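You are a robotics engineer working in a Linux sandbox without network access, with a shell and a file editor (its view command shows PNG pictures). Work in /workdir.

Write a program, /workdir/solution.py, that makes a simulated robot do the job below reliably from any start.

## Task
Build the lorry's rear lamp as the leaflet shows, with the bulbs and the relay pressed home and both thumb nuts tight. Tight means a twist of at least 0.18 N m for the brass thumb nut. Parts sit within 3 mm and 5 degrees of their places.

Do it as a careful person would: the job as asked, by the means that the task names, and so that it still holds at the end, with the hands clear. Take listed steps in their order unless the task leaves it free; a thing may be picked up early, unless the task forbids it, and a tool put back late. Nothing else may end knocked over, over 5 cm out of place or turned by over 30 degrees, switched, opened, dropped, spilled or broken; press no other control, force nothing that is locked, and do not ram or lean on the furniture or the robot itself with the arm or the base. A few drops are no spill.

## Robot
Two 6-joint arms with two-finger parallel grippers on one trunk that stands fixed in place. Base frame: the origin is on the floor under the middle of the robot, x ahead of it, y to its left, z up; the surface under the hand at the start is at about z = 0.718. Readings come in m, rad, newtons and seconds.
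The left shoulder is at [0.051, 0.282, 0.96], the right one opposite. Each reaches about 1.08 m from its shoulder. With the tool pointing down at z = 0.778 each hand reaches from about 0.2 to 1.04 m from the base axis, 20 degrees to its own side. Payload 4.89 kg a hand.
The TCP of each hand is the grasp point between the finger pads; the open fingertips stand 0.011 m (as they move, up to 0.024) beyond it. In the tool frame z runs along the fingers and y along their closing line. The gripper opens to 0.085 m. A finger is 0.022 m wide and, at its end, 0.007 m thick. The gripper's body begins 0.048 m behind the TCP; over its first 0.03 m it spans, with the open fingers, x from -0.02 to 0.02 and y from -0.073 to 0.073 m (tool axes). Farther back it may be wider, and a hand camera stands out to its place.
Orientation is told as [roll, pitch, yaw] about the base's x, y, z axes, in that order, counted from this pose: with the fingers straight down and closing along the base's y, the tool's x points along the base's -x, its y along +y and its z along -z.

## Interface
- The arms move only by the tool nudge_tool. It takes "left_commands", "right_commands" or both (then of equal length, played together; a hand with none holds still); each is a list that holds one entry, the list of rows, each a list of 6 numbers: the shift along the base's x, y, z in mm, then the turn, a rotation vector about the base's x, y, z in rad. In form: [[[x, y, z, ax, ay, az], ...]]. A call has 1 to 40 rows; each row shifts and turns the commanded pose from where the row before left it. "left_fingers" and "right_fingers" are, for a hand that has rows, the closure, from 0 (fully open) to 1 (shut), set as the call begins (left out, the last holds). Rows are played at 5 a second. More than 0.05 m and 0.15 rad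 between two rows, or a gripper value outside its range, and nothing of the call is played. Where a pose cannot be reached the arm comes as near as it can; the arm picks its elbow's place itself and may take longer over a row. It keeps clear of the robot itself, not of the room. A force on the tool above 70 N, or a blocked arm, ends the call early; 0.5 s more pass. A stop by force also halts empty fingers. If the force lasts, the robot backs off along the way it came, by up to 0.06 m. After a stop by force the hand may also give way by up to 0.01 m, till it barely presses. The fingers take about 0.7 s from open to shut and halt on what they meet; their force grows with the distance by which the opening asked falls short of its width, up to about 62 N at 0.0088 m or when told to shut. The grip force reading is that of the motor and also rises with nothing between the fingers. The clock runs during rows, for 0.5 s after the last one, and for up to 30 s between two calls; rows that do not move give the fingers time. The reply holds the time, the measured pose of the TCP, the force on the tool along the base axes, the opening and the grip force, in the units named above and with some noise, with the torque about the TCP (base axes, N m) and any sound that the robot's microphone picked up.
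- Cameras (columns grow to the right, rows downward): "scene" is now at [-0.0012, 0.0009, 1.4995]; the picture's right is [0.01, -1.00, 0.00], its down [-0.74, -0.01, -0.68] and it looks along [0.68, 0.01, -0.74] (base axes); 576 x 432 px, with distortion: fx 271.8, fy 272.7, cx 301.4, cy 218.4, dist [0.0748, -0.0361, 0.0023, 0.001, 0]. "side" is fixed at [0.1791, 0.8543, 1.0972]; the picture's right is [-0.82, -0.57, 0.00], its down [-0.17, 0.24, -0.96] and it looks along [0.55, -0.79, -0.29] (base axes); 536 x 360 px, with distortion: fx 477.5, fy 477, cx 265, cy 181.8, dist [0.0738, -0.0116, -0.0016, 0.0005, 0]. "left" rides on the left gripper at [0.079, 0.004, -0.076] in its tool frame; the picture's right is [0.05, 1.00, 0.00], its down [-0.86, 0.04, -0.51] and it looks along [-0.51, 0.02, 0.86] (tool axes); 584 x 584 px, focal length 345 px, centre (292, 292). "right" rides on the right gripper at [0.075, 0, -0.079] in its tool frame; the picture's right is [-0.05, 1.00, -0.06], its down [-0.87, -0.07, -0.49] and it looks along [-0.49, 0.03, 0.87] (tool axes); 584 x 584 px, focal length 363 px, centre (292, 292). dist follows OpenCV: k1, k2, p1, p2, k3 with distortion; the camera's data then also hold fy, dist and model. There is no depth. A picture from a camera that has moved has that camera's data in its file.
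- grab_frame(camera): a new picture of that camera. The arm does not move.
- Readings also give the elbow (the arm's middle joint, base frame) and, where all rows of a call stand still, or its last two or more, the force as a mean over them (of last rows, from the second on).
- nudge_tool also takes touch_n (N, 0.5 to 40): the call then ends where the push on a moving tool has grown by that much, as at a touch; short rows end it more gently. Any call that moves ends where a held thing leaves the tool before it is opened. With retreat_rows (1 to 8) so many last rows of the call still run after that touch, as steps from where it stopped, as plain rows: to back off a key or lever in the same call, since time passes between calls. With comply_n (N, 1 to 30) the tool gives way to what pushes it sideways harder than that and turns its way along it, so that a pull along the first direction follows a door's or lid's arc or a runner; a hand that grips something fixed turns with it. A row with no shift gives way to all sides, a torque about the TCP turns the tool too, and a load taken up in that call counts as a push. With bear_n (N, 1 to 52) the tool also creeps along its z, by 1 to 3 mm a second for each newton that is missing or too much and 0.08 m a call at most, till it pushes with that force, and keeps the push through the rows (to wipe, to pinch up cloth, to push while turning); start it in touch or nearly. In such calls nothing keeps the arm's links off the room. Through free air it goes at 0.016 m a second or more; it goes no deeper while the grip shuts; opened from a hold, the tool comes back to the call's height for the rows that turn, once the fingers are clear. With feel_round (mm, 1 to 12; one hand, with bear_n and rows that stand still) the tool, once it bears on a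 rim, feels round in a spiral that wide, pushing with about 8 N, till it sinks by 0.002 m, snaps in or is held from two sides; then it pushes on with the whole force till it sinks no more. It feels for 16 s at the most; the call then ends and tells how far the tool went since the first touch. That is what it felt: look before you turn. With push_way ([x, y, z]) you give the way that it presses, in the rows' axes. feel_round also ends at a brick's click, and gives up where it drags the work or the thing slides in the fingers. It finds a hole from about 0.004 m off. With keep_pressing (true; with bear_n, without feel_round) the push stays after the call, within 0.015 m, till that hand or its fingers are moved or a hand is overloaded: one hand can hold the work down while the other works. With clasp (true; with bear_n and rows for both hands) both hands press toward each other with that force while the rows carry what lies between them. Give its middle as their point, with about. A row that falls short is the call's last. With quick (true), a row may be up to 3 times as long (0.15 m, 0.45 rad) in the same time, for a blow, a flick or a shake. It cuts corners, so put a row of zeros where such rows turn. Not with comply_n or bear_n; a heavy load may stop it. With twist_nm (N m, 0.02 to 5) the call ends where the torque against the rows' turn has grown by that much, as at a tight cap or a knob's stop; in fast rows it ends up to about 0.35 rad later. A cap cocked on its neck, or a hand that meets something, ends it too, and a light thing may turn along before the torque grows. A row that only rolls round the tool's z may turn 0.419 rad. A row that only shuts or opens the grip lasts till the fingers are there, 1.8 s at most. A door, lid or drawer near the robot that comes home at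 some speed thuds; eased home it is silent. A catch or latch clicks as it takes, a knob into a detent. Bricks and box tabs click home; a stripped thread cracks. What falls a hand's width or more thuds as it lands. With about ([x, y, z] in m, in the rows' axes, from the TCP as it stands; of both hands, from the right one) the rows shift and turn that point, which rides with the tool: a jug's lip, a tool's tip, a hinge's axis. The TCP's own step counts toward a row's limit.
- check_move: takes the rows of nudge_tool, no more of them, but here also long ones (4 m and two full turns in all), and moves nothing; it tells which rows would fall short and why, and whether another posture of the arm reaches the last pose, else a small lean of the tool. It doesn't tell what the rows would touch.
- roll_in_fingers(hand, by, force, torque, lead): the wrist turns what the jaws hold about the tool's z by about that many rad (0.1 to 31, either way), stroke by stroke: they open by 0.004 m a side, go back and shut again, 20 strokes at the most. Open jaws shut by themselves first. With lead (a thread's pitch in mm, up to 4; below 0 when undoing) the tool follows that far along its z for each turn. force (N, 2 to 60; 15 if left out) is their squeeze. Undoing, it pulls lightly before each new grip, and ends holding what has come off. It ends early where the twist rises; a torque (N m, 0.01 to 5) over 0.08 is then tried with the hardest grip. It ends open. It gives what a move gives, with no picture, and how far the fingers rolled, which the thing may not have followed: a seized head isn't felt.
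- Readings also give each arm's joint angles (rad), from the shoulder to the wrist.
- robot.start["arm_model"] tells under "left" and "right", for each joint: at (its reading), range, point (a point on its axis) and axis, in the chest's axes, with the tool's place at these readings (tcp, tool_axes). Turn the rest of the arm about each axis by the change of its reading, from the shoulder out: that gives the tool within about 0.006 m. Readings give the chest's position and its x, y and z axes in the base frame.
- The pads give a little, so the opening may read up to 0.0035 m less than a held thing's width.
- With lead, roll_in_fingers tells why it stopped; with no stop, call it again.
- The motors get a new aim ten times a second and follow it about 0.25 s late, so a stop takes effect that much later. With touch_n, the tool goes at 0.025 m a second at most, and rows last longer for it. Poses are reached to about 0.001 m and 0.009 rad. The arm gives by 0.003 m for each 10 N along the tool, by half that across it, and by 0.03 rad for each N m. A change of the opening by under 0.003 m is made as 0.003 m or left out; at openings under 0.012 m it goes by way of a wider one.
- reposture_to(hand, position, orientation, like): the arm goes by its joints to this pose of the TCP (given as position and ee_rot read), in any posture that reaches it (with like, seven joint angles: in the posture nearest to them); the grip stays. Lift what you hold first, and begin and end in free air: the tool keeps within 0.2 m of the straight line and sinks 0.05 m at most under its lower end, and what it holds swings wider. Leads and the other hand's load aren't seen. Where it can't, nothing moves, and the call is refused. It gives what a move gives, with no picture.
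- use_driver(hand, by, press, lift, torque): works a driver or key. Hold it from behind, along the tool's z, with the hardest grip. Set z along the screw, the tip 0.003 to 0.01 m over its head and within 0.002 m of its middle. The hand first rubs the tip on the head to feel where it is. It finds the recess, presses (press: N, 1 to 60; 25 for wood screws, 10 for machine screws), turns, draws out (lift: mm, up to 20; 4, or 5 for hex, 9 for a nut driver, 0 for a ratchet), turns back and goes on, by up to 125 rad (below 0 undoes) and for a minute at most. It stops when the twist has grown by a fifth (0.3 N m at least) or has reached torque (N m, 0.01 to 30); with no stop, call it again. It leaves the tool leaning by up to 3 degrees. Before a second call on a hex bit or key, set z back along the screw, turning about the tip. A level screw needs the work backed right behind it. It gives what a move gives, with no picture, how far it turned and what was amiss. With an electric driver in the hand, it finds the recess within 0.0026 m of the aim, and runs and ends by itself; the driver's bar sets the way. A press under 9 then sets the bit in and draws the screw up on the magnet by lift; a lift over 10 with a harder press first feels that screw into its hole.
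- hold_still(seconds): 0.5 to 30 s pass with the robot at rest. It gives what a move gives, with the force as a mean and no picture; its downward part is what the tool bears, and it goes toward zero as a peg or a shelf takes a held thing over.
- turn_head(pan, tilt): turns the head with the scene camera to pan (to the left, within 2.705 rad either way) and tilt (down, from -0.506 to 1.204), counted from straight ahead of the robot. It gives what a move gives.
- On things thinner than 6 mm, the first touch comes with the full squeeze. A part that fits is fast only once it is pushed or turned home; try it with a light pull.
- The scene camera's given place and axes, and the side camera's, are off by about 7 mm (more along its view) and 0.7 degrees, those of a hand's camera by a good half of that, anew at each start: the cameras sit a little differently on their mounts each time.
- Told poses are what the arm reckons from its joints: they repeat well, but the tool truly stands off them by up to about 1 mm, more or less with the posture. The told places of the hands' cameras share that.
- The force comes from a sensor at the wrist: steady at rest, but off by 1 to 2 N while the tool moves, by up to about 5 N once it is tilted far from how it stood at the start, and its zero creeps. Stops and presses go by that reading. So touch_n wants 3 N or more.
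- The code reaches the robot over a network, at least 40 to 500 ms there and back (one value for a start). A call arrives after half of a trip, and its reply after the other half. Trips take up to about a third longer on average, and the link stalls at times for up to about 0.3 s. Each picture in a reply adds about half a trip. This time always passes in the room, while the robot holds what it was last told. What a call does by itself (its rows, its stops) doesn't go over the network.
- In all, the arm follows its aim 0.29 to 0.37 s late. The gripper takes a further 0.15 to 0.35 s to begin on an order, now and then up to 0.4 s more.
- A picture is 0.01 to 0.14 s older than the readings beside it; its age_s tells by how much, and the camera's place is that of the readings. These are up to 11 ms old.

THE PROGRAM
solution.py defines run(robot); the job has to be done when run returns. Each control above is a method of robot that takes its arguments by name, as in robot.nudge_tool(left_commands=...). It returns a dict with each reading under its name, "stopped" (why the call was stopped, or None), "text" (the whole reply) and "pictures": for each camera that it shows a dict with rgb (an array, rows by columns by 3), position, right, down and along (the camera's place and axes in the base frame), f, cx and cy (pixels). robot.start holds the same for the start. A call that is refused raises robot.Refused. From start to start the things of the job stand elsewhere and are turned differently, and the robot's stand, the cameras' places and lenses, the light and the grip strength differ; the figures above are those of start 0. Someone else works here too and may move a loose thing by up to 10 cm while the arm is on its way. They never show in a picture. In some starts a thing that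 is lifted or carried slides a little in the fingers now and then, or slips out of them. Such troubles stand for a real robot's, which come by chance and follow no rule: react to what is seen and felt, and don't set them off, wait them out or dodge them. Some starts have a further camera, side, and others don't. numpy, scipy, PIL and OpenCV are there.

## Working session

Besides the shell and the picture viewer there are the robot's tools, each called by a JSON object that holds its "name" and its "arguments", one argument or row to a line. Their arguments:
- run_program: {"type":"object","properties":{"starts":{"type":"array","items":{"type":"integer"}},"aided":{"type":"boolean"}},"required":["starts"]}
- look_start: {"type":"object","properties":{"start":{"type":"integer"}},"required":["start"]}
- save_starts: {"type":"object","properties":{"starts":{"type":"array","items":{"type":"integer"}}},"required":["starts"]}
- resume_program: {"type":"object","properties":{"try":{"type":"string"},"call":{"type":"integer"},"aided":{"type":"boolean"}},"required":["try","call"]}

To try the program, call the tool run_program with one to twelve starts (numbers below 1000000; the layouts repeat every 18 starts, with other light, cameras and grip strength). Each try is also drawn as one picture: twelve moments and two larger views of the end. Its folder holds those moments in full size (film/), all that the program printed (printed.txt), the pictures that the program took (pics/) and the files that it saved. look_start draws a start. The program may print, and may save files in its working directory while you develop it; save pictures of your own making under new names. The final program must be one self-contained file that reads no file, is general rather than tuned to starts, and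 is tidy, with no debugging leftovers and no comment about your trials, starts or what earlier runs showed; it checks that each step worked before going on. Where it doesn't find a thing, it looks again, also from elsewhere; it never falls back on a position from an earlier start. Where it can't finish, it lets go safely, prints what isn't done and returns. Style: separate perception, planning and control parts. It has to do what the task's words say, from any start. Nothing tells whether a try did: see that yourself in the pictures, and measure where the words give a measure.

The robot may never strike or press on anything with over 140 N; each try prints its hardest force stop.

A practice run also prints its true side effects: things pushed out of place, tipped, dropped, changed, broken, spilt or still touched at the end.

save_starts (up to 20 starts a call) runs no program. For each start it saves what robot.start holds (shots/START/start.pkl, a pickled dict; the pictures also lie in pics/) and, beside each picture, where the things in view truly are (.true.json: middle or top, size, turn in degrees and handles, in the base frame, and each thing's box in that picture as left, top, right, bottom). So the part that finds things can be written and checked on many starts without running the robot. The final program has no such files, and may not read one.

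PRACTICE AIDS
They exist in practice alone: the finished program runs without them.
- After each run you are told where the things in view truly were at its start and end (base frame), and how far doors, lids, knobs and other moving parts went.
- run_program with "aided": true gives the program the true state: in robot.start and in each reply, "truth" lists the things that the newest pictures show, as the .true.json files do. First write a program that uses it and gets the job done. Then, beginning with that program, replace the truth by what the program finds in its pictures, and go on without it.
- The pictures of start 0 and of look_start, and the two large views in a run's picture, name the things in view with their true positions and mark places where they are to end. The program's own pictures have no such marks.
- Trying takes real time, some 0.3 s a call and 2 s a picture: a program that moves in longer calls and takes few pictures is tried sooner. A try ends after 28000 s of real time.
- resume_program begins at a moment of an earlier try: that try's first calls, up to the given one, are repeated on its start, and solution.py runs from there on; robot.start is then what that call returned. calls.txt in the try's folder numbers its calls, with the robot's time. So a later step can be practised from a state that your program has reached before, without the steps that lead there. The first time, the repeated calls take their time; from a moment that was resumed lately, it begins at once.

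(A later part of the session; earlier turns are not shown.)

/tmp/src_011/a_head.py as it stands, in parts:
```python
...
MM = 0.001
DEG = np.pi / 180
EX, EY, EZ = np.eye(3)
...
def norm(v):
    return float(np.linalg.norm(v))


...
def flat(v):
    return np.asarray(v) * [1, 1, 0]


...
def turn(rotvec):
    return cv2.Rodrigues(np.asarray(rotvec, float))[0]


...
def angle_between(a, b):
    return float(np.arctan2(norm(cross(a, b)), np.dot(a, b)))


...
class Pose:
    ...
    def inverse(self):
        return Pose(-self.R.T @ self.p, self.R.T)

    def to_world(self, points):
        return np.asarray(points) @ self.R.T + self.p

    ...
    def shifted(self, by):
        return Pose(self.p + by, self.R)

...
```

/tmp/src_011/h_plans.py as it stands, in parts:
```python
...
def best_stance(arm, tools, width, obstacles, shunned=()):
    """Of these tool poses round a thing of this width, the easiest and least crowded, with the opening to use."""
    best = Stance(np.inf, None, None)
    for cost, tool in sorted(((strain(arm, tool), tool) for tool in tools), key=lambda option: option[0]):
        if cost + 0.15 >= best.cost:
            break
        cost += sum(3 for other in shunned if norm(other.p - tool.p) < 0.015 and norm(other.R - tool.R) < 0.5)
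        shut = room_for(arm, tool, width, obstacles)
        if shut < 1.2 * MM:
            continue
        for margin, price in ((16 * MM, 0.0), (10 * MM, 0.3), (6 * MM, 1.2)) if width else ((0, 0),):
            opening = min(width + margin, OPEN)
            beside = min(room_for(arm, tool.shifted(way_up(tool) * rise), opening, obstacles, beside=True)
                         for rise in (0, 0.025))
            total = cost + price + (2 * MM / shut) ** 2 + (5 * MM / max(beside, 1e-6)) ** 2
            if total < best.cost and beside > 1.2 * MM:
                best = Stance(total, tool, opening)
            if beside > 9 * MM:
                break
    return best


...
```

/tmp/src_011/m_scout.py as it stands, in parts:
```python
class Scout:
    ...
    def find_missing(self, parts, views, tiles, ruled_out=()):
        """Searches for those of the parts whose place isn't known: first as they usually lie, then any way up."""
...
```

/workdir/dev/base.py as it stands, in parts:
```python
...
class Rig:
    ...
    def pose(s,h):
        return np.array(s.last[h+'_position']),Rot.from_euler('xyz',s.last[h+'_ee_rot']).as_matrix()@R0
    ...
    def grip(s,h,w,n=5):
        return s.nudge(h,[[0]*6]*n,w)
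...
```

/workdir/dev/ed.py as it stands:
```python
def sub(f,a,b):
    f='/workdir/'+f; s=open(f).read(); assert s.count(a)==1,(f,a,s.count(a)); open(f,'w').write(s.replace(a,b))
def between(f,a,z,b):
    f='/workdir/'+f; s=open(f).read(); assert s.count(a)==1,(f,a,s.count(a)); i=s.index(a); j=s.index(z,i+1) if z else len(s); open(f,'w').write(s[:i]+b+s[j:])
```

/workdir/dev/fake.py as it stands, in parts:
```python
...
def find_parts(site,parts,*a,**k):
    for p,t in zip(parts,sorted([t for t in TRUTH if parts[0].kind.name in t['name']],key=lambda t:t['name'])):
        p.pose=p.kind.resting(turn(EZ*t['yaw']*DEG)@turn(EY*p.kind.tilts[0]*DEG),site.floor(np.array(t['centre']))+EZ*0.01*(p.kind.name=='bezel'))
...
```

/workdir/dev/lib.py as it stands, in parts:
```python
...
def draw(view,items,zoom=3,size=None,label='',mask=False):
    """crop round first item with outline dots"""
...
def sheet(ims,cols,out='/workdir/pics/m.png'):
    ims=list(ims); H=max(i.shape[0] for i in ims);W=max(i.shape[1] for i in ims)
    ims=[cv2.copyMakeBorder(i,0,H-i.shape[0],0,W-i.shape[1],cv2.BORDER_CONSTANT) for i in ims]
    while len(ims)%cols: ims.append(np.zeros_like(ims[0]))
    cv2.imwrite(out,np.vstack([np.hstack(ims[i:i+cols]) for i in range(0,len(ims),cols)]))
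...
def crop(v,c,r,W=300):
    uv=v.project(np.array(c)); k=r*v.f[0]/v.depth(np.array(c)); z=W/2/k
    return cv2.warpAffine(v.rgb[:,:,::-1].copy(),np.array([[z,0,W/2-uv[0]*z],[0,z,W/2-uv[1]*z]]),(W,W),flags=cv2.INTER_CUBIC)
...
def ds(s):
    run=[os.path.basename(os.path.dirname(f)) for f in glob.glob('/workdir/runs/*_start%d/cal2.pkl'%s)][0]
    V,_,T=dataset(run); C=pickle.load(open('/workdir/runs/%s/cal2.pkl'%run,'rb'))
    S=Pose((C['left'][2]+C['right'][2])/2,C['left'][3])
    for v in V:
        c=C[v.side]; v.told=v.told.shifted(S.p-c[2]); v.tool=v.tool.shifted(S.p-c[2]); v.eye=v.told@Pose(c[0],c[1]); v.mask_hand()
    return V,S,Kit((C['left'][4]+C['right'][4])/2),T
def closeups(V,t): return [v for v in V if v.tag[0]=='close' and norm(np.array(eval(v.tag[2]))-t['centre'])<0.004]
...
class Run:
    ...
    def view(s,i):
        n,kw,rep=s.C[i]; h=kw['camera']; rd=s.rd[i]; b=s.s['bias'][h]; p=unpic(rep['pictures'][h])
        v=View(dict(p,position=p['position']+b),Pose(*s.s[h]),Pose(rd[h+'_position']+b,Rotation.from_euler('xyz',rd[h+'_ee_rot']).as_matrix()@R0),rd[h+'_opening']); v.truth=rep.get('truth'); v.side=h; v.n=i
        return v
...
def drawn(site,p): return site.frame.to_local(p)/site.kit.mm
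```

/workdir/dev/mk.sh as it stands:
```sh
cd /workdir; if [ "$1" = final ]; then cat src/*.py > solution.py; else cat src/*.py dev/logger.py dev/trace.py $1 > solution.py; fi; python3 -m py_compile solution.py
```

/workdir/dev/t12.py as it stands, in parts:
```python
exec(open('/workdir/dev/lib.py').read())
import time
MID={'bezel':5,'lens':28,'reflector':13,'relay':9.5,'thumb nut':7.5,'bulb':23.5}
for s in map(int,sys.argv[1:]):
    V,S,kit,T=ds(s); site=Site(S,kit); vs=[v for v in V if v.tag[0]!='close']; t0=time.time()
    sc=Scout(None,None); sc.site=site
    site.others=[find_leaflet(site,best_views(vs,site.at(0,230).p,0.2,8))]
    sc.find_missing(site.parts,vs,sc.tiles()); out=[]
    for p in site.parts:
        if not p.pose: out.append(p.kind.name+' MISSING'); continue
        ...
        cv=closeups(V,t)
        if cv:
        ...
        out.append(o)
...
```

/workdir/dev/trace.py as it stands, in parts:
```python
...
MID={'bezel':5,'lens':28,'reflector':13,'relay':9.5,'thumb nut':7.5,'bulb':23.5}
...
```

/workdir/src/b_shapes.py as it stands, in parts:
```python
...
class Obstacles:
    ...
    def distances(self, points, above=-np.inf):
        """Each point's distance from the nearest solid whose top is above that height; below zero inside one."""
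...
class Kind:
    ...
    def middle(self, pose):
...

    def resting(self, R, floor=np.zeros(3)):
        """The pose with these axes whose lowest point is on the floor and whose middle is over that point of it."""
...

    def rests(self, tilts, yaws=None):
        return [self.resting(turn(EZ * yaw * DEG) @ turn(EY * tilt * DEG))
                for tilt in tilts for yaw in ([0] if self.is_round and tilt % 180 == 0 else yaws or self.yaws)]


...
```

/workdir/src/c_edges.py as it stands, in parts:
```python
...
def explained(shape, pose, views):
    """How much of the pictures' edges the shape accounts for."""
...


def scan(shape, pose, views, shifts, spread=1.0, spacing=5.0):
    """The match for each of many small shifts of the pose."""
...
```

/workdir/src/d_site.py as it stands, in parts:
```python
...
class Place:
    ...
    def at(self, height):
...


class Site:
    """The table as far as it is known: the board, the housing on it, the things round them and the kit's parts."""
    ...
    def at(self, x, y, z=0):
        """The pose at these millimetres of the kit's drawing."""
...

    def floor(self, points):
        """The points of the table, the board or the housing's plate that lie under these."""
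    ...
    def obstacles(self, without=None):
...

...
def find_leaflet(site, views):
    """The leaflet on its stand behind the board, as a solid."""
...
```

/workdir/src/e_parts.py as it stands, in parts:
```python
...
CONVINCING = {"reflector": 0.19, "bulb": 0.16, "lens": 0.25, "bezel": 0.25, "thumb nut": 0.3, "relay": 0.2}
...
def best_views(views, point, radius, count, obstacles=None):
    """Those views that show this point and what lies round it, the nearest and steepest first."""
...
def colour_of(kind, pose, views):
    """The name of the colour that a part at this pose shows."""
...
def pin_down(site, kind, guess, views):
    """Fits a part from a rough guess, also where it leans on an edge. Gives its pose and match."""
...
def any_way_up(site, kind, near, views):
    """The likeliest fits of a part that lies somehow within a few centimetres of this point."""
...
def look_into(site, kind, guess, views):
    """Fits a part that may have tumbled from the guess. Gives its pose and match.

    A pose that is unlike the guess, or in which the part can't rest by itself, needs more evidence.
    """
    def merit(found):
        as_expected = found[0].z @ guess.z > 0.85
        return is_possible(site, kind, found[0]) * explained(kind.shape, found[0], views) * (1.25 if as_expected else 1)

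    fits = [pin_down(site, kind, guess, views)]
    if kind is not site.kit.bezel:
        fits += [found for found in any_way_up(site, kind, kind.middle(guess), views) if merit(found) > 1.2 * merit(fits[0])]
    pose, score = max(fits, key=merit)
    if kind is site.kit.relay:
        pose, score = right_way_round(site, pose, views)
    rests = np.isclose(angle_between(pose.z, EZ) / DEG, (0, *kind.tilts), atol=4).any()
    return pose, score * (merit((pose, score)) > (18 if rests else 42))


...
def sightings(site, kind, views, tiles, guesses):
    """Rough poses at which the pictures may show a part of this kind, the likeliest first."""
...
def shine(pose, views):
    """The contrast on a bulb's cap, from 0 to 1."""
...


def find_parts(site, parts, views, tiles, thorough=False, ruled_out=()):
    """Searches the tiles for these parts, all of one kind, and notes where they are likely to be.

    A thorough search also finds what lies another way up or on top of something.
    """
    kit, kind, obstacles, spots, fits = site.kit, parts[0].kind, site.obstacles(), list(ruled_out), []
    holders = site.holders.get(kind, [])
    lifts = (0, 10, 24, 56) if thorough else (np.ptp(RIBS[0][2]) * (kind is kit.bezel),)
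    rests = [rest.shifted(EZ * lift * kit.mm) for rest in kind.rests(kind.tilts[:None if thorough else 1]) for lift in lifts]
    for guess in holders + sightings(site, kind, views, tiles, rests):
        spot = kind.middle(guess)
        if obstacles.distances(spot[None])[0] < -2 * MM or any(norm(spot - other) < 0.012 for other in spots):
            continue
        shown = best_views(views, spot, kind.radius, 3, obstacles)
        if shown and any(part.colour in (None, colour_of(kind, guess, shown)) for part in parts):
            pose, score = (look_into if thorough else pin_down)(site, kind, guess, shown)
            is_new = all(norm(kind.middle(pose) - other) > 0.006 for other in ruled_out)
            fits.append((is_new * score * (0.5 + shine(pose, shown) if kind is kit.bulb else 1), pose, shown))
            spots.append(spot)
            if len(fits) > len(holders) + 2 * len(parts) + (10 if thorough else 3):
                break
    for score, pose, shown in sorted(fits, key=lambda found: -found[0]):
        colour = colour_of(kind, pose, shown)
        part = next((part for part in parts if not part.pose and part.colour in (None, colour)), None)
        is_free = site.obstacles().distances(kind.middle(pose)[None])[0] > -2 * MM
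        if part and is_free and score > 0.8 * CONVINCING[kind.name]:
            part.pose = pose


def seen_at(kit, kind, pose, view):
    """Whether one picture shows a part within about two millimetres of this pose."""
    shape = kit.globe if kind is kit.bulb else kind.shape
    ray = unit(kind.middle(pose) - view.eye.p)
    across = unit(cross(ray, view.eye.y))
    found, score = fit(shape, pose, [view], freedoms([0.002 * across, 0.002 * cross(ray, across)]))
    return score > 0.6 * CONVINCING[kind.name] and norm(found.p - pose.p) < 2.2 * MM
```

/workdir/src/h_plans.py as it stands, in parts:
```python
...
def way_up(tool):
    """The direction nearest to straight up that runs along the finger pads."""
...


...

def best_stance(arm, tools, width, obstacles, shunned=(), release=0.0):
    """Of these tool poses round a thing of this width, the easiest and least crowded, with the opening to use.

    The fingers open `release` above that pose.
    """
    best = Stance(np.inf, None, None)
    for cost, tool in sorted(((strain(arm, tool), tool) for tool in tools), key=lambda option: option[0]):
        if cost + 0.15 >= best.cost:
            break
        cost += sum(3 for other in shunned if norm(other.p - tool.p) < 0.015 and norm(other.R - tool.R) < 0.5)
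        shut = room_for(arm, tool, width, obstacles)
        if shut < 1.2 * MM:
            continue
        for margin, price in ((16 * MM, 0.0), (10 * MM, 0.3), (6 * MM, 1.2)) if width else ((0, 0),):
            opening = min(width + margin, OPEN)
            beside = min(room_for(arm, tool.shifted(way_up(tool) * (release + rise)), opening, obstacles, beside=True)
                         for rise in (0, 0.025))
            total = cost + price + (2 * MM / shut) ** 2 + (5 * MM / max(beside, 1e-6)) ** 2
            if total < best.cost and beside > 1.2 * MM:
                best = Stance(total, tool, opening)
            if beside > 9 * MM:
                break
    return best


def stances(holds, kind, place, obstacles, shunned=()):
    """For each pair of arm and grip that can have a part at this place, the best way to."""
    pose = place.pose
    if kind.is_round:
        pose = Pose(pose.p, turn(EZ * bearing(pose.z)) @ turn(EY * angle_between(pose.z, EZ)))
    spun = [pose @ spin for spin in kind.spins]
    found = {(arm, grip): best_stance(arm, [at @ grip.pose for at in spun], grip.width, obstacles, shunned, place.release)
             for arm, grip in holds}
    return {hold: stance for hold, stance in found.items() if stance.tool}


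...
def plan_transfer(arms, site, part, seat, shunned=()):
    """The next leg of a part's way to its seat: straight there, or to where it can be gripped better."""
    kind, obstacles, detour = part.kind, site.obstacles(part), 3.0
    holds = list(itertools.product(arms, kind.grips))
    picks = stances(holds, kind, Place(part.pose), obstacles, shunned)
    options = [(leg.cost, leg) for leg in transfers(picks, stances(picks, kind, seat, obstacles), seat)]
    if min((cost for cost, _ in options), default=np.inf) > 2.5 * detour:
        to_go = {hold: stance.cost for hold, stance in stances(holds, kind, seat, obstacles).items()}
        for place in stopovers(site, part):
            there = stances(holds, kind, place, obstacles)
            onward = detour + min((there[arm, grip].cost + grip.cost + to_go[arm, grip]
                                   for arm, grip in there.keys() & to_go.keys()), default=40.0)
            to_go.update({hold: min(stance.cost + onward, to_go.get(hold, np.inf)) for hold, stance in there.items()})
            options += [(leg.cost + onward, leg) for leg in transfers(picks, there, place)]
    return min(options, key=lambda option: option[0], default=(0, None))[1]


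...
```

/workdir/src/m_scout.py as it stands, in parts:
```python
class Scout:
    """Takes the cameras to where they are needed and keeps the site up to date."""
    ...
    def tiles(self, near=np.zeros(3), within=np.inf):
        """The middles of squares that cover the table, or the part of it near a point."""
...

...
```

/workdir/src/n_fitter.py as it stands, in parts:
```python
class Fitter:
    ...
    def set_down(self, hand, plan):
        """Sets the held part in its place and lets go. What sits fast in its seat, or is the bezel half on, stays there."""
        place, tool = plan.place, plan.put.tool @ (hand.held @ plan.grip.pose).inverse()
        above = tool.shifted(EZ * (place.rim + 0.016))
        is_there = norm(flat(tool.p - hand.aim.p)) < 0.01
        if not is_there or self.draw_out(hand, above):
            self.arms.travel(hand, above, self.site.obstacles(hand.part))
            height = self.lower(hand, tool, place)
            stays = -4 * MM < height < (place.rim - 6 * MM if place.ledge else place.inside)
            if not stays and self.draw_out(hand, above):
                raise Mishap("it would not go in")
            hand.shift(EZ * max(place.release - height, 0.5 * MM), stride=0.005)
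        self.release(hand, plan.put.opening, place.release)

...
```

```bash
cd /workdir; python3 - <<'E'
exec(open('/workdir/dev/ed.py').read())
f='src/h_plans.py'
sub(f,'''shunned=(), release=0.0):
    """Of these tool poses round a thing of this width, the easiest and least crowded, with the opening to use.

    The fingers open `release` above that pose.
    """''','''shunned=()):
    """Of these tool poses round a thing of this width, the easiest and least crowded, with the opening to use."""''')
sub(f,'way_up(tool) * (release + rise))','way_up(tool) * rise)')
sub(f,'''    pose = place.pose
    if kind''','''    pose = place.at(place.release)
    if kind''')
sub(f,'shunned, place.release)','shunned)')
sub(f,'that can have a part at this place','that can take or leave a part at this place')
f='src/n_fitter.py'
sub(f,'''        place, tool = plan.place, plan.put.tool @ (hand.held @ plan.grip.pose).inverse()
''','''        place = plan.place
        tool = plan.put.tool.shifted(-EZ * place.release) @ (hand.held @ plan.grip.pose).inverse()
''')
E
(timeout 570 python3 dev/t11.py 0 1 2 3 4 5 6 7 8 > /tmp/a.txt 2>&1 & timeout 570 python3 dev/t11.py 9 10 11 12 13 14 15 16 17 > /tmp/b.txt 2>&1; wait); cat /tmp/a.txt /tmp/b.txt | sed 's/([0-9]*s)//g; s/\/m16//g'
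```

```text
0 35s bul L15.6/0/0/m10 L3.4/55/25 | bul L9.9/0/0/m6 L3.5/55/25 | bul L3.7/46/35 | rel R1.1/0/0 R4.4/45/45 R0.1/0/0
1 18s ref L1.6/0/0 | bul R4.2/25/55 | bul L7.0/55/25/m6 | bul L4.1/55/25 | rel R4.3/35/55 R0.1/0/0
2 20s bul L6.2/35/45/m6 | bul L3.4/45/35 | bul R7.4/25/55/m10 | bez R1.7/20/20/m13 | rel R2.9/0/0 R4.2/45/45 R0.1/0/0
3 27s bul L3.6/46/35 | bul L1.6/1/20 L3.4/45/35 | bul L1.2/0/0 R3.4/45/35 | rel R6.2/35/55 R0.1/0/0
4 29s bul L3.3/45/35 | bul L3.5/0/0/m10 L3.3/45/35 | bul L1.3/0/0 L3.4/45/35 | bez L1.6/10/10/m15 | thu R3.2/35/35 | rel R2.8/0/0 R4.3/45/45 R0.1/0/0
5 23s bul L1.6/0/0/m10 L3.2/45/35 | bul L1.1/0/0 L3.3/45/35 | bul L3.5/45/35 | bez R1.9/20/20/m14 | rel R4.8/35/55/m10 R0.1/0/0
6 24s bul NONE | bul L3.5/45/35 | bul L3.4/55/25 | len R1.5/12/12 | rel R4.5/35/55 R0.4/0/0
7 21s bul L3.3/45/35 | bul L2.4/0/0/m10 L3.2/45/35 | bul L4.6/26/55 | rel R5.1/35/55/m10 R0.1/0/0
8 30s bul L3.7/46/35 | bul L4.0/23/0 L3.8/45/35 | bul R2.3/0/0/m10 R3.4/55/25 | rel R1.0/0/0/m10 R4.4/45/45 R0.2/0/0
9 22s bul L3.3/46/35 | bul L3.7/45/35 | thu R3.5/35/35 | rel R2.9/0/0 R4.2/45/45 R0.2/0/0
10 19s bul L4.8/35/45/m10 | bul L3.3/45/35 | bul L3.6/25/55 | rel R6.0/45/45/m10 R0.1/0/0
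11 16s ref L3.0/35/35 | bul L4.1/45/35 | bul L3.8/46/35 | bul L4.4/25/55 | len R1.6/13/24 | bez R1.6/20/20 | rel R2.9/0/0 R4.5/35/55 R0.1/0/0
12 29s bul L3.7/37/45 | bul L2.6/15/0 L3.5/55/25 | bul L3.9/25/55 | rel R4.4/35/55 R0.1/0/0
13 15s ref L2.1/15/35 | bul L2.0/15/0 L3.2/45/35 | bul L3.4/46/35 | bul L3.4/45/35 | rel R4.7/35/55 R0.2/0/0
14 17s bul L4.2/45/35 | bul L4.2/25/55/m10 | bul L3.8/45/35 | bez L1.6/20/20/m15 | rel R2.6/0/0 R4.2/35/55 R0.1/0/0
15 27s bul L2.1/15/0 L3.2/45/35 | bul L2.8/0/0 L3.3/45/35 | bul R3.8/25/55 | rel R0.4/0/0 R4.3/45/45 R0.1/0/0
16 19s ref L1.5/13/24 | bul L3.6/45/35 | bul L1.1/0/0 L3.3/45/35 | bul L7.1/48/55 | bez R1.8/20/20/m15 | rel R4.2/35/55 R0.1/0/0
17 23s bul L9.0/42/55/m10 | bul L3.6/55/25 | bul L3.6/56/25 | rel R5.2/45/45 R4.4/35/55 R0.3/0/0
```

```bash
cd /workdir; python3 - <<'E'
exec(open('/workdir/dev/ed.py').read())
sub('dev/t12.py','    sc.find_missing(site.parts,vs,sc.tiles()); out=[]','''    out=[]
    for th,kind in itertools.product((False,True),dict.fromkeys(p.kind for p in site.parts)):
        ms=[p for p in site.parts if p.kind is kind and not p.pose]
        if ms: find_parts(site,ms,vs,sc.tiles(site.cradle.p,.16) if kind is kit.bezel else sc.tiles(),th); out+=['THOROUGH']*th''')
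E
sh dev/mk.sh; (timeout 570 python3 dev/t12.py 1 2 3 > /tmp/a.txt 2>&1 & timeout 570 python3 dev/t12.py 4 5 6 > /tmp/b.txt 2>&1; wait); cat /tmp/a.txt /tmp/b.txt; timeout 300 python3 dev/fake.py 3 0.04; grep -c '^!!' /tmp/fk3/log.txt
```

```text
1 122 [0.74 0.7  0.67 0.64] 0.7570440769195557 bez e0.6 -> 0.7 s0.39 t0/0 | len e0.6 -> 0.7 s0.65 t0/0 | len e1.1 -> 0.9 s0.60 t9/9 | len e0.6 -> 0.5 s0.56 t0/0 | rel e6.9 -> 0.7 s0.75 t90/90 | ref e0.8 -> 0.2 s0.47 t0/0 | ref e11.8 -> 0.5 s0.34 t0/0 | ref e1.1 -> 0.7 s0.32 t0/0 | thu e0.8 -> 0.5 s0.57 t0/0 | thu e0.6 -> 0.6 s0.58 t0/0 | bul e0.4 -> 0.5 s0.36 t80/80 | bul e65.1 REJ | bul e46.0 REJ
2 116 [0.75 0.69 0.64 0.62] 0.7127026319503784 bez e0.7 -> 0.4 s0.47 t0/0 | len e0.9 -> 1.0 s0.62 t0/0 | len e1.1 -> 1.0 s0.52 t0/0 | len e0.3 -> 0.5 s0.53 t9/9 | rel e8.1 -> 0.3 s0.76 t90/90 | ref e0.3 -> 0.2 s0.44 t0/0 | ref e0.5 -> 0.5 s0.42 t0/0 | ref e0.5 -> 0.8 s0.33 t0/0 | thu e0.9 -> 0.8 s0.60 t0/0 | thu e0.7 -> 0.7 s0.45 t0/0 | bul e0.9 -> 1.0 s0.31 t80/80 | bul e0.9 -> 0.9 s0.42 t80/80 | bul e0.9 -> 0.9 s0.35 t80/80
3 106 [0.75 0.73 0.71 0.65] 0.7668625116348267 bez e1.5 -> 1.1 s0.41 t0/0 | len e1.0 -> 1.0 s0.63 t0/0 | len e1.0 -> 1.0 s0.54 t0/0 | len e1.3 -> 1.2 s0.63 t0/0 | rel e8.9 -> 3.0 s0.38 t79/90 | ref e0.8 -> 1.2 s0.43 t0/0 | ref e1.3 -> 1.2 s0.36 t0/0 | ref e1.5 -> 1.2 s0.42 t0/0 | thu e1.4 -> 0.9 s0.56 t0/0 | thu e1.1 -> 1.1 s0.49 t0/0 | bul e1.1 -> 1.3 s0.34 t80/80 | bul e41.3 REJ | bul e1.2 -> 1.0 s0.37 t80/81
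4 121 [0.77 0.72 0.7  0.64] 0.740551769733429 bez e0.8 -> 0.9 s0.46 t0/0 | len e0.4 -> 0.4 s0.63 t0/0 | len e0.6 -> 0.6 s0.65 t13/13 | len e0.5 -> 0.4 s0.54 t0/0 | rel e0.5 -> 1.0 s0.42 t90/90 | ref e6.5 -> 0.6 s0.33 t0/0 | ref e0.9 -> 0.8 s0.43 t0/0 | ref e0.7 -> 1.8 s0.34 t17/15 | thu e0.8 -> 0.8 s0.52 t0/0 | thu e0.6 -> 0.6 s0.66 t0/0 | bul e0.6 -> 0.7 s0.42 t80/80 | bul e0.3 -> 0.2 s0.45 t80/80 | bul e0.6 -> 0.4 s0.31 t80/80
5 106 [0.77 0.74 0.72 0.71] 0.7540602684020996 bez e0.8 -> 0.7 s0.39 t1/0 | len e1.1 -> 1.0 s0.63 t0/0 | len e1.0 -> 1.0 s0.59 t0/0 | len e0.7 -> 1.0 s0.64 t12/11 | rel e10.6 -> 0.4 s0.48 t90/90 | ref e1.0 -> 0.8 s0.49 t12/12 | ref e0.4 -> 0.6 s0.51 t0/0 | ref e0.9 -> 0.7 s0.46 t0/0 | thu e1.2 -> 1.2 s0.63 t0/0 | thu e1.0 -> 1.1 s0.55 t0/0 | bul e0.5 -> 0.8 s0.42 t80/80 | bul e2.5 -> 1.1 s0.38 t80/80 | bul e0.5 -> 0.6 s0.38 t80/80
6 108 [0.8  0.75 0.71 0.69] 0.7408751249313354 bez e1.1 -> 1.1 s0.38 t1/0 | len e0.8 -> 1.1 s0.69 t0/0 | len e0.6 -> 0.3 s0.57 t0/0 | len e0.9 -> 1.1 s0.63 t0/0 | rel e7.6 -> 1.0 s0.60 t90/90 | ref e0.7 -> 1.0 s0.41 t0/0 | ref e0.8 -> 0.6 s0.45 t0/0 | ref e0.7 -> 0.7 s0.47 t0/0 | thu e0.9 -> 0.9 s0.40 t0/0 | thu e1.2 -> 1.2 s0.49 t0/0 | bul e0.7 -> 0.3 s0.38 t80/81 | bul e0.6 -> 0.7 s0.39 t80/80 | bul e104.3 REJ
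Stopped: a bulb did not get to its seat: no grip has room.
Not done: right bulb, left lens, middle lens, right lens, bezel, left thumb nut, right thumb nut, relay.
time 466.9999999999993 pics 113
3
```

```bash
cd /workdir; cat > dev/v8.py <<'E'
exec(open('/workdir/dev/lib.py').read())
import time
def setup(a):
    if '_' not in a:
        V,S,kit,T=ds(int(a)); return Site(S,kit),[v for v in V if v.tag[0]!='close'],T
    R=Run(a); n=[k for k in R.K if k[0]=='site'][0][1]; idx=[i for i in range(n+1) if R.C[i][0]=='grab_frame' and R.C[i][1]['camera']!='scene']
    V=[R.view(i) for i in idx]; T=list({tuple(t['centre']):t for v in V for t in v.truth}.values())
    return R.site,[v for h in ('left','right') for v in [v for v in V if v.side==h][11:19]],T
if __name__=='__main__':
  for a in sys.argv[1:]:
    site,vs,T=setup(a); kit=site.kit; kind=kit.bulb; sc=Scout(None,None); sc.site=site; t0=time.time()
    site.others=[find_leaflet(site,best_views(vs,site.at(0,230).p,0.2,8))]
    B=[t for t in T if 'bulb' in t['name']]; O=[t for t in T if any(k in t['name'] for k in('refl','lens','nut','relay'))]; ob=site.obstacles(); out=[]; spots=[]
    for i,g in enumerate(site.holders[kind]+sightings(site,kind,vs,sc.tiles(),kind.rests(kind.tilts[:1]))):
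        m=kind.middle(g)
        if ob.distances(m[None])[0]<-2*MM or any(norm(flat(m-t['centre']))<t['size'][0]/2 for t in O) or any(norm(m-o)<.012 for o in spots): continue
        sh=best_views(vs,m,kind.radius,3,ob)
        if not sh: continue
        spots.append(m); P,s=pin_down(site,kind,g,sh); e=min(norm(P.to_world([0,0,23.5*kit.mm])-t['centre']) for t in B)*1000
        out.append((s*(.5+shine(P,sh)),'%s%d:s%.2f x%d h%.1f t%d'%('*' if e<4 else '~' if e<25 else '',len(spots),s,explained(kind.shape,P,sh)/len(sh),shine(P,sh),round(angle_between(P.z,EZ)/DEG))+('' if e<25 else '(%d,%d,%d)'%tuple(drawn(site,kind.middle(P))))))
        if len(spots)>24: break
    out.sort(reverse=True); print(a,' | '.join(o for k,(_,o) in enumerate(out) if k<5 or o[0]=='*'),flush=True)
E
(timeout 570 python3 dev/v8.py 1 3 6 011_start0 011_start7 > /tmp/a.txt 2>&1 & timeout 570 python3 dev/v8.py 011_start1 011_start8 011_start9 011_start10 011_start11 > /tmp/b.txt 2>&1; wait); cat /tmp/a.txt /tmp/b.txt
```

```text
1 *12:s0.32 x23 h0.6 t80 | 1:s0.25 x0 h0.7 t3(-249,-34,13) | 2:s0.25 x1 h0.7 t6(-250,23,14) | 3:s0.21 x1 h0.7 t18(-247,85,12) | *5:s0.18 x4 h0.6 t80
3 *4:s0.33 x18 h0.6 t80 | 1:s0.21 x1 h0.8 t12(-253,-35,14) | *18:s0.21 x15 h0.6 t80 | 8:s0.16 x5 h0.6 t58(353,235,0) | *21:s0.15 x15 h0.6 t98
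6 *4:s0.35 x16 h0.6 t80 | *6:s0.30 x18 h0.6 t80 | 1:s0.25 x1 h0.8 t3(-250,-35,13) | *5:s0.23 x12 h0.5 t80 | 2:s0.19 x-3 h0.7 t26(-248,24,11)
011_start0 *5:s0.35 x21 h0.6 t80 | *6:s0.32 x20 h0.6 t80 | *4:s0.29 x21 h0.7 t80 | 2:s0.21 x7 h0.7 t4(-251,23,12) | 3:s0.20 x1 h0.7 t10(-251,85,12)
011_start7 *6:s0.38 x23 h0.6 t80 | *5:s0.36 x22 h0.5 t80 | *4:s0.29 x18 h0.6 t80 | 2:s0.18 x6 h0.7 t3(-251,23,13) | 1:s0.16 x5 h0.7 t1(-251,-36,13)
011_start1 *6:s0.32 x15 h0.6 t80 | 2:s0.25 x10 h0.7 t4(-252,23,13) | 1:s0.24 x2 h0.7 t3(-248,-36,14) | *4:s0.24 x13 h0.6 t80 | 3:s0.20 x8 h0.7 t3(-251,83,13) | *7:s0.21 x13 h0.4 t80
011_start8 *6:s0.25 x15 h0.6 t80 | *4:s0.23 x17 h0.6 t80 | 1:s0.17 x0 h0.8 t15(-248,-36,13) | 2:s0.15 x2 h0.8 t5(-248,23,11) | 3:s0.13 x5 h0.8 t6(-250,82,13)
011_start9 *3:s0.41 x26 h0.5 t0 | *4:s0.27 x21 h0.6 t80 | *10:s0.25 x13 h0.6 t80 | 2:s0.18 x4 h0.8 t7(-253,22,14) | 1:s0.16 x0 h0.7 t6(-247,-36,14)
011_start10 *6:s0.33 x26 h0.7 t80 | *5:s0.33 x21 h0.6 t80 | *4:s0.33 x23 h0.4 t80 | 3:s0.19 x-5 h0.8 t31(-253,86,14) | 2:s0.19 x7 h0.7 t2(-251,23,13)
011_start11 *4:s0.39 x24 h0.5 t80 | *5:s0.34 x27 h0.6 t80 | *6:s0.29 x24 h0.7 t80 | 2:s0.15 x5 h0.7 t5(-249,23,11) | 3:s0.15 x7 h0.7 t7(-251,82,13)
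```

```bash
cd /workdir; python3 - <<'E'
exec(open('/workdir/dev/ed.py').read())
f='src/e_parts.py'
between(f,'            is_new = all(','def seen_at(','''            if score > 0.8 * CONVINCING[kind.name] and all(norm(kind.middle(pose) - other) > 0.006 for other in ruled_out):
                weight = (1 if kind.can_rest(pose) else 0.7) * (0.5 + shine(pose, shown) if kind is kit.bulb else 1)
                fits.append((weight * explained(kind.shape, pose, shown) / len(shown), pose, colour_of(kind, pose, shown)))
            spots.append(spot)
            if len(spots) > len(ruled_out) + len(holders) + 3 * len(parts) + 8:
                break
    for _, pose, colour in sorted(fits, key=lambda found: -found[0]):
        part = next((part for part in parts if not part.pose and part.colour in (None, colour)), None)
        if part and site.obstacles().distances(kind.middle(pose)[None])[0] > -2 * MM:
            part.pose = pose


''')
sub(f,'''    rests = np.isclose(angle_between(pose.z, EZ) / DEG, (0, *kind.tilts), atol=4).any()
''','')
sub(f,'(18 if rests else 42)','(18 if kind.can_rest(pose) else 42)')
sub('src/b_shapes.py','''    def rests(self''','''    def can_rest(self, pose):
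        return np.isclose(angle_between(pose.z, EZ) / DEG, (0, *self.tilts), atol=1).any()

    def rests(self''')
E
cat > dev/v9.py <<'E'
exec(open('/workdir/dev/v8.py').read().split("if __name__")[0])
for a in sys.argv[1:]:
    site,vs,T=setup(a); kit=site.kit; sc=Scout(None,None); sc.site=site; t0=time.time(); out=[]
    site.others=[find_leaflet(site,best_views(vs,site.at(0,230).p,0.2,8))]
    for th,kind in itertools.product((False,True),dict.fromkeys(p.kind for p in site.parts)):
        ms=[p for p in site.parts if p.kind is kind and not p.pose]
        if ms: find_parts(site,ms,vs,sc.tiles(site.cradle.p,.16) if kind is kit.bezel else sc.tiles(),th); out+=['THOROUGH '+kind.name]*th
    for p in site.parts:
        if not p.pose: out.append(p.kind.name+' MISSING'); continue
        m=p.pose.to_world([0,0,MID[p.kind.name]*kit.mm]); e=min(norm(m-t['centre']) for t in T if p.kind.name in t['name'])*1000
        if e>(12 if p.kind is kit.relay else 3): out.append('%s e%.0f %s'%(p.kind.name,e,drawn(site,m).round()))
    print(a,round(time.time()-t0),out,flush=True)
E
(timeout 570 python3 dev/v9.py 1 2 3 4 5 6 011_start0 011_start7 > /tmp/a.txt 2>&1 & timeout 570 python3 dev/v9.py 011_start1 011_start2 011_start3 011_start4 011_start8 011_start9 011_start10 011_start11 > /tmp/b.txt 2>&1; wait); cat /tmp/a.txt /tmp/b.txt
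```

```text
1 91 ['reflector e223 [-91. 148.  12.]', 'bulb e174 [-251.   84.    3.]']
2 101 []
3 80 []
4 105 ['reflector e6 [-470.  104.  -17.]', 'reflector e292 [-19. 147.  -1.]']
5 74 []
6 100 []
011_start1 94 []
011_start2 103 []
011_start3 109 []
011_start4 98 []
011_start8 97 ['bulb e196 [-250.   84.    3.]']
```

```bash
cd /workdir; cat > dev/v10.py <<'E'
exec(open('/workdir/dev/lib.py').read())
ims=[]
for s in (3,4,5):
    V,S,kit,T=ds(s); site=Site(S,kit); t=[t for t in T if 'relay' in t['name']][0]; cv=closeups(V,t); k=kit.relay
    g=k.resting(turn(EZ*t['yaw']*DEG)@turn(EY*90*DEG),site.floor(np.array(t['centre'])))
    P,sc=look_into(site,k,g,cv); print(s,len(cv),drawn(site,np.array(t['centre'])),sc,(P.to_world([0,0,9.5*kit.mm])-t['centre'])*1000,[(round(b,2),round(explained(k.shape,a,cv))) for a,b in any_way_up(site,k,k.middle(g),cv)])
    ims+=[draw(v,[(k.shape,P),(kit.blades,P)],size=230) for v in cv[:2]]
sheet(ims,6)
E
python3 dev/v10.py
```

```text
3 2 [349.45 229.66 -11.11] 0.38116759061813354 [-0.5  -0.18  1.11] [(0.38, 81), (0.38, 81), (0.28, 62), (0.28, 62), (0.26, 56), (0.26, 56), (0.38, 81)]
4 2 [411.72 140.32 -10.24] 0.4157954454421997 [-0.69 -0.63  0.24] [(0.42, 84), (0.42, 84), (0.42, 82), (0.42, 82), (0.35, 71), (0.35, 71), (0.42, 84)]
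5 2 [426.92 172.83 -10.39] 0.4862663000822067 [-0.01  0.21  0.38] [(0.49, 101), (0.49, 101), (0.46, 99), (0.46, 99), (0.36, 63), (0.36, 63), (0.49, 101)]
```

View /workdir/pics/m.png

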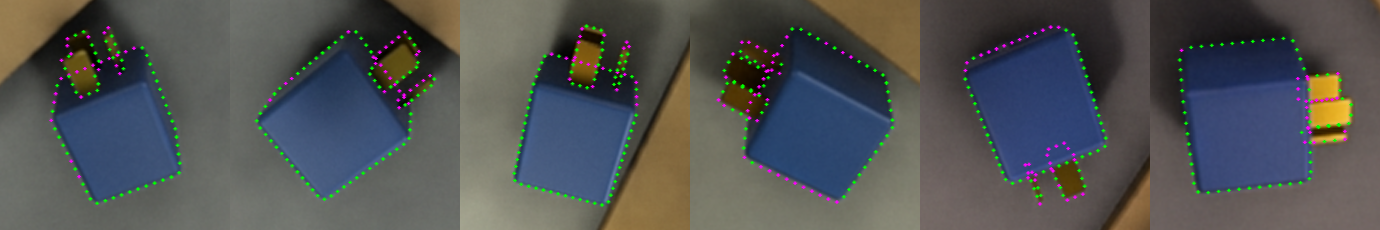

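```bash
cd /workdir; grep FOUND runs/011_start8/log.txt | grep bulb; cat > dev/v11.py <<'E'
exec(open('/workdir/dev/v8.py').read().split("if __name__")[0])
ims=[]
for a in sys.argv[1:]:
    site,vs,T=setup(a); kit=site.kit; kind=kit.bulb; ob=site.obstacles()
    for t in [t for t in T if 'bulb' in t['name']]:
        c=np.array(t['centre']); sh=best_views(vs,c,kind.radius,3,ob); tile=site.floor(c)
        G=sightings(site,kind,vs,[tile],kind.rests((80,)))
        P,s=look_into(site,kind,kind.rests((80,))[0].shifted(tile),sh)
        print(a,drawn(site,c).round(),len(sh),[(round(norm(kind.middle(g)-c)*1000),round(float(scan(kind.shape,g,best_views(vs,tile,.065,2),np.zeros((1,3)),1.8,7.)[0]),2)) for g in G[:3]],'s%.2f'%s,[round(explained(kind.shape,P,[v])) for v in sh])
        ims+=[crop(v,c,.04,150) for v in (sh*3)[:3]]
sheet(ims,9)
E
python3 dev/v11.py 1 011_start8
```

```text
FOUND bulb at[-314.1 -111.1 -10.6] t94 err[0.4 0.6 0.2] T98
FOUND bulb at[-459.9 45.7 -12.4] t80 err[0.1 0.3 0.5] T81
FOUND bulb at[ -50.9 -116.9 -12.4] t80 err[-0.2 -0.3 0.5] T80
1 [  30. -140.  -14.] 3 [(11, 0.11), (30, 0.04), (21, 0.05)] s0.32 [12, 31, 27]
1 [-436.   74.  -14.] 3 [(10, 0.16), (34, 0.11), (12, 0.11)] s0.18 [5, 5, 5]
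1 [-444.   42.  -14.] 3 [(40, 0.19), (9, 0.12), (36, 0.07)] s0.00 [-10, -6, -7]
011_start8 [-460.   46.  -13.] 2 [(11, 0.16), (20, 0.05)] s0.23 [27, 6]
011_start8 [-313. -111.  -11.] 2 [(9, 0.12), (52, 0.06), (31, 0.05)] s0.00 [17, 20]
011_start8 [ -51. -117.  -13.] 3 [(9, 0.21), (21, 0.06), (33, 0.06)] s0.22 [15, 20, 10]
```

View /workdir/pics/m.png

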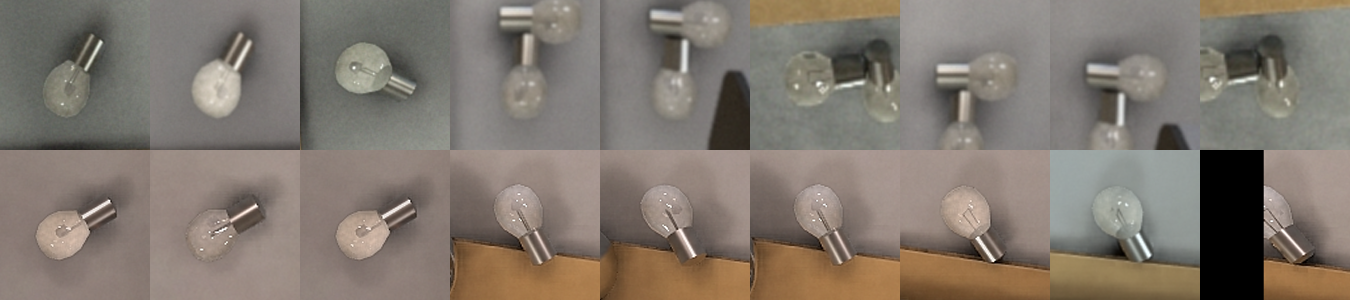

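```bash
cd /workdir; ls; wc -l src/*.py; ls dev runs | head -150
```

```text
__pycache__
dev
dump.py
pics
runs
shots
solution.py
src
start0
   99 src/a_head.py
  287 src/b_shapes.py
  204 src/c_edges.py
  192 src/d_site.py
  271 src/e_parts.py
  110 src/g_reach.py
  145 src/h_plans.py
  130 src/k_control.py
  138 src/m_scout.py
  178 src/n_fitter.py
   50 src/z_job.py
 1804 total
dev:
base.py
cal.pkl
cal0.py
cals.txt
e1.py
e2.py
e3.py
e4.py
e5.py
e6.py
e7.py
ed.py
fake.py
lay.py
lg.sh
lib.py
logger.py
m1.py
m2.py
m3.py
m4.py
mk.sh
mkcal.py
mkds.py
mont.py
sh.py
t1.py
t10.py
t11.py
t12.py
t2.py
t3.py
t4.py
t5.py
t6.py
t7.py
t8.py
t9.py
tr.py
trace.py
u1.py
u2.py
u3.py
u4.py
u5.py
u6.py
u7.py
u8.py
u9.py
v1.py
v10.py
v11.py
v2.py
v3.py
v4.py
v5.py
v6.py
v7.py
v8.py
v9.py
x.py

runs:
002_start10
003_start0
004_start0
004_start12
004_start7
004_start9
005_start0
006_start0
007_start0
008_start0
010_start1
010_start2
010_start3
010_start4
010_start5
010_start6
011_start0
011_start1
011_start10
011_start11
011_start2
011_start3
011_start4
011_start5
011_start6
011_start7
011_start8
011_start9
```

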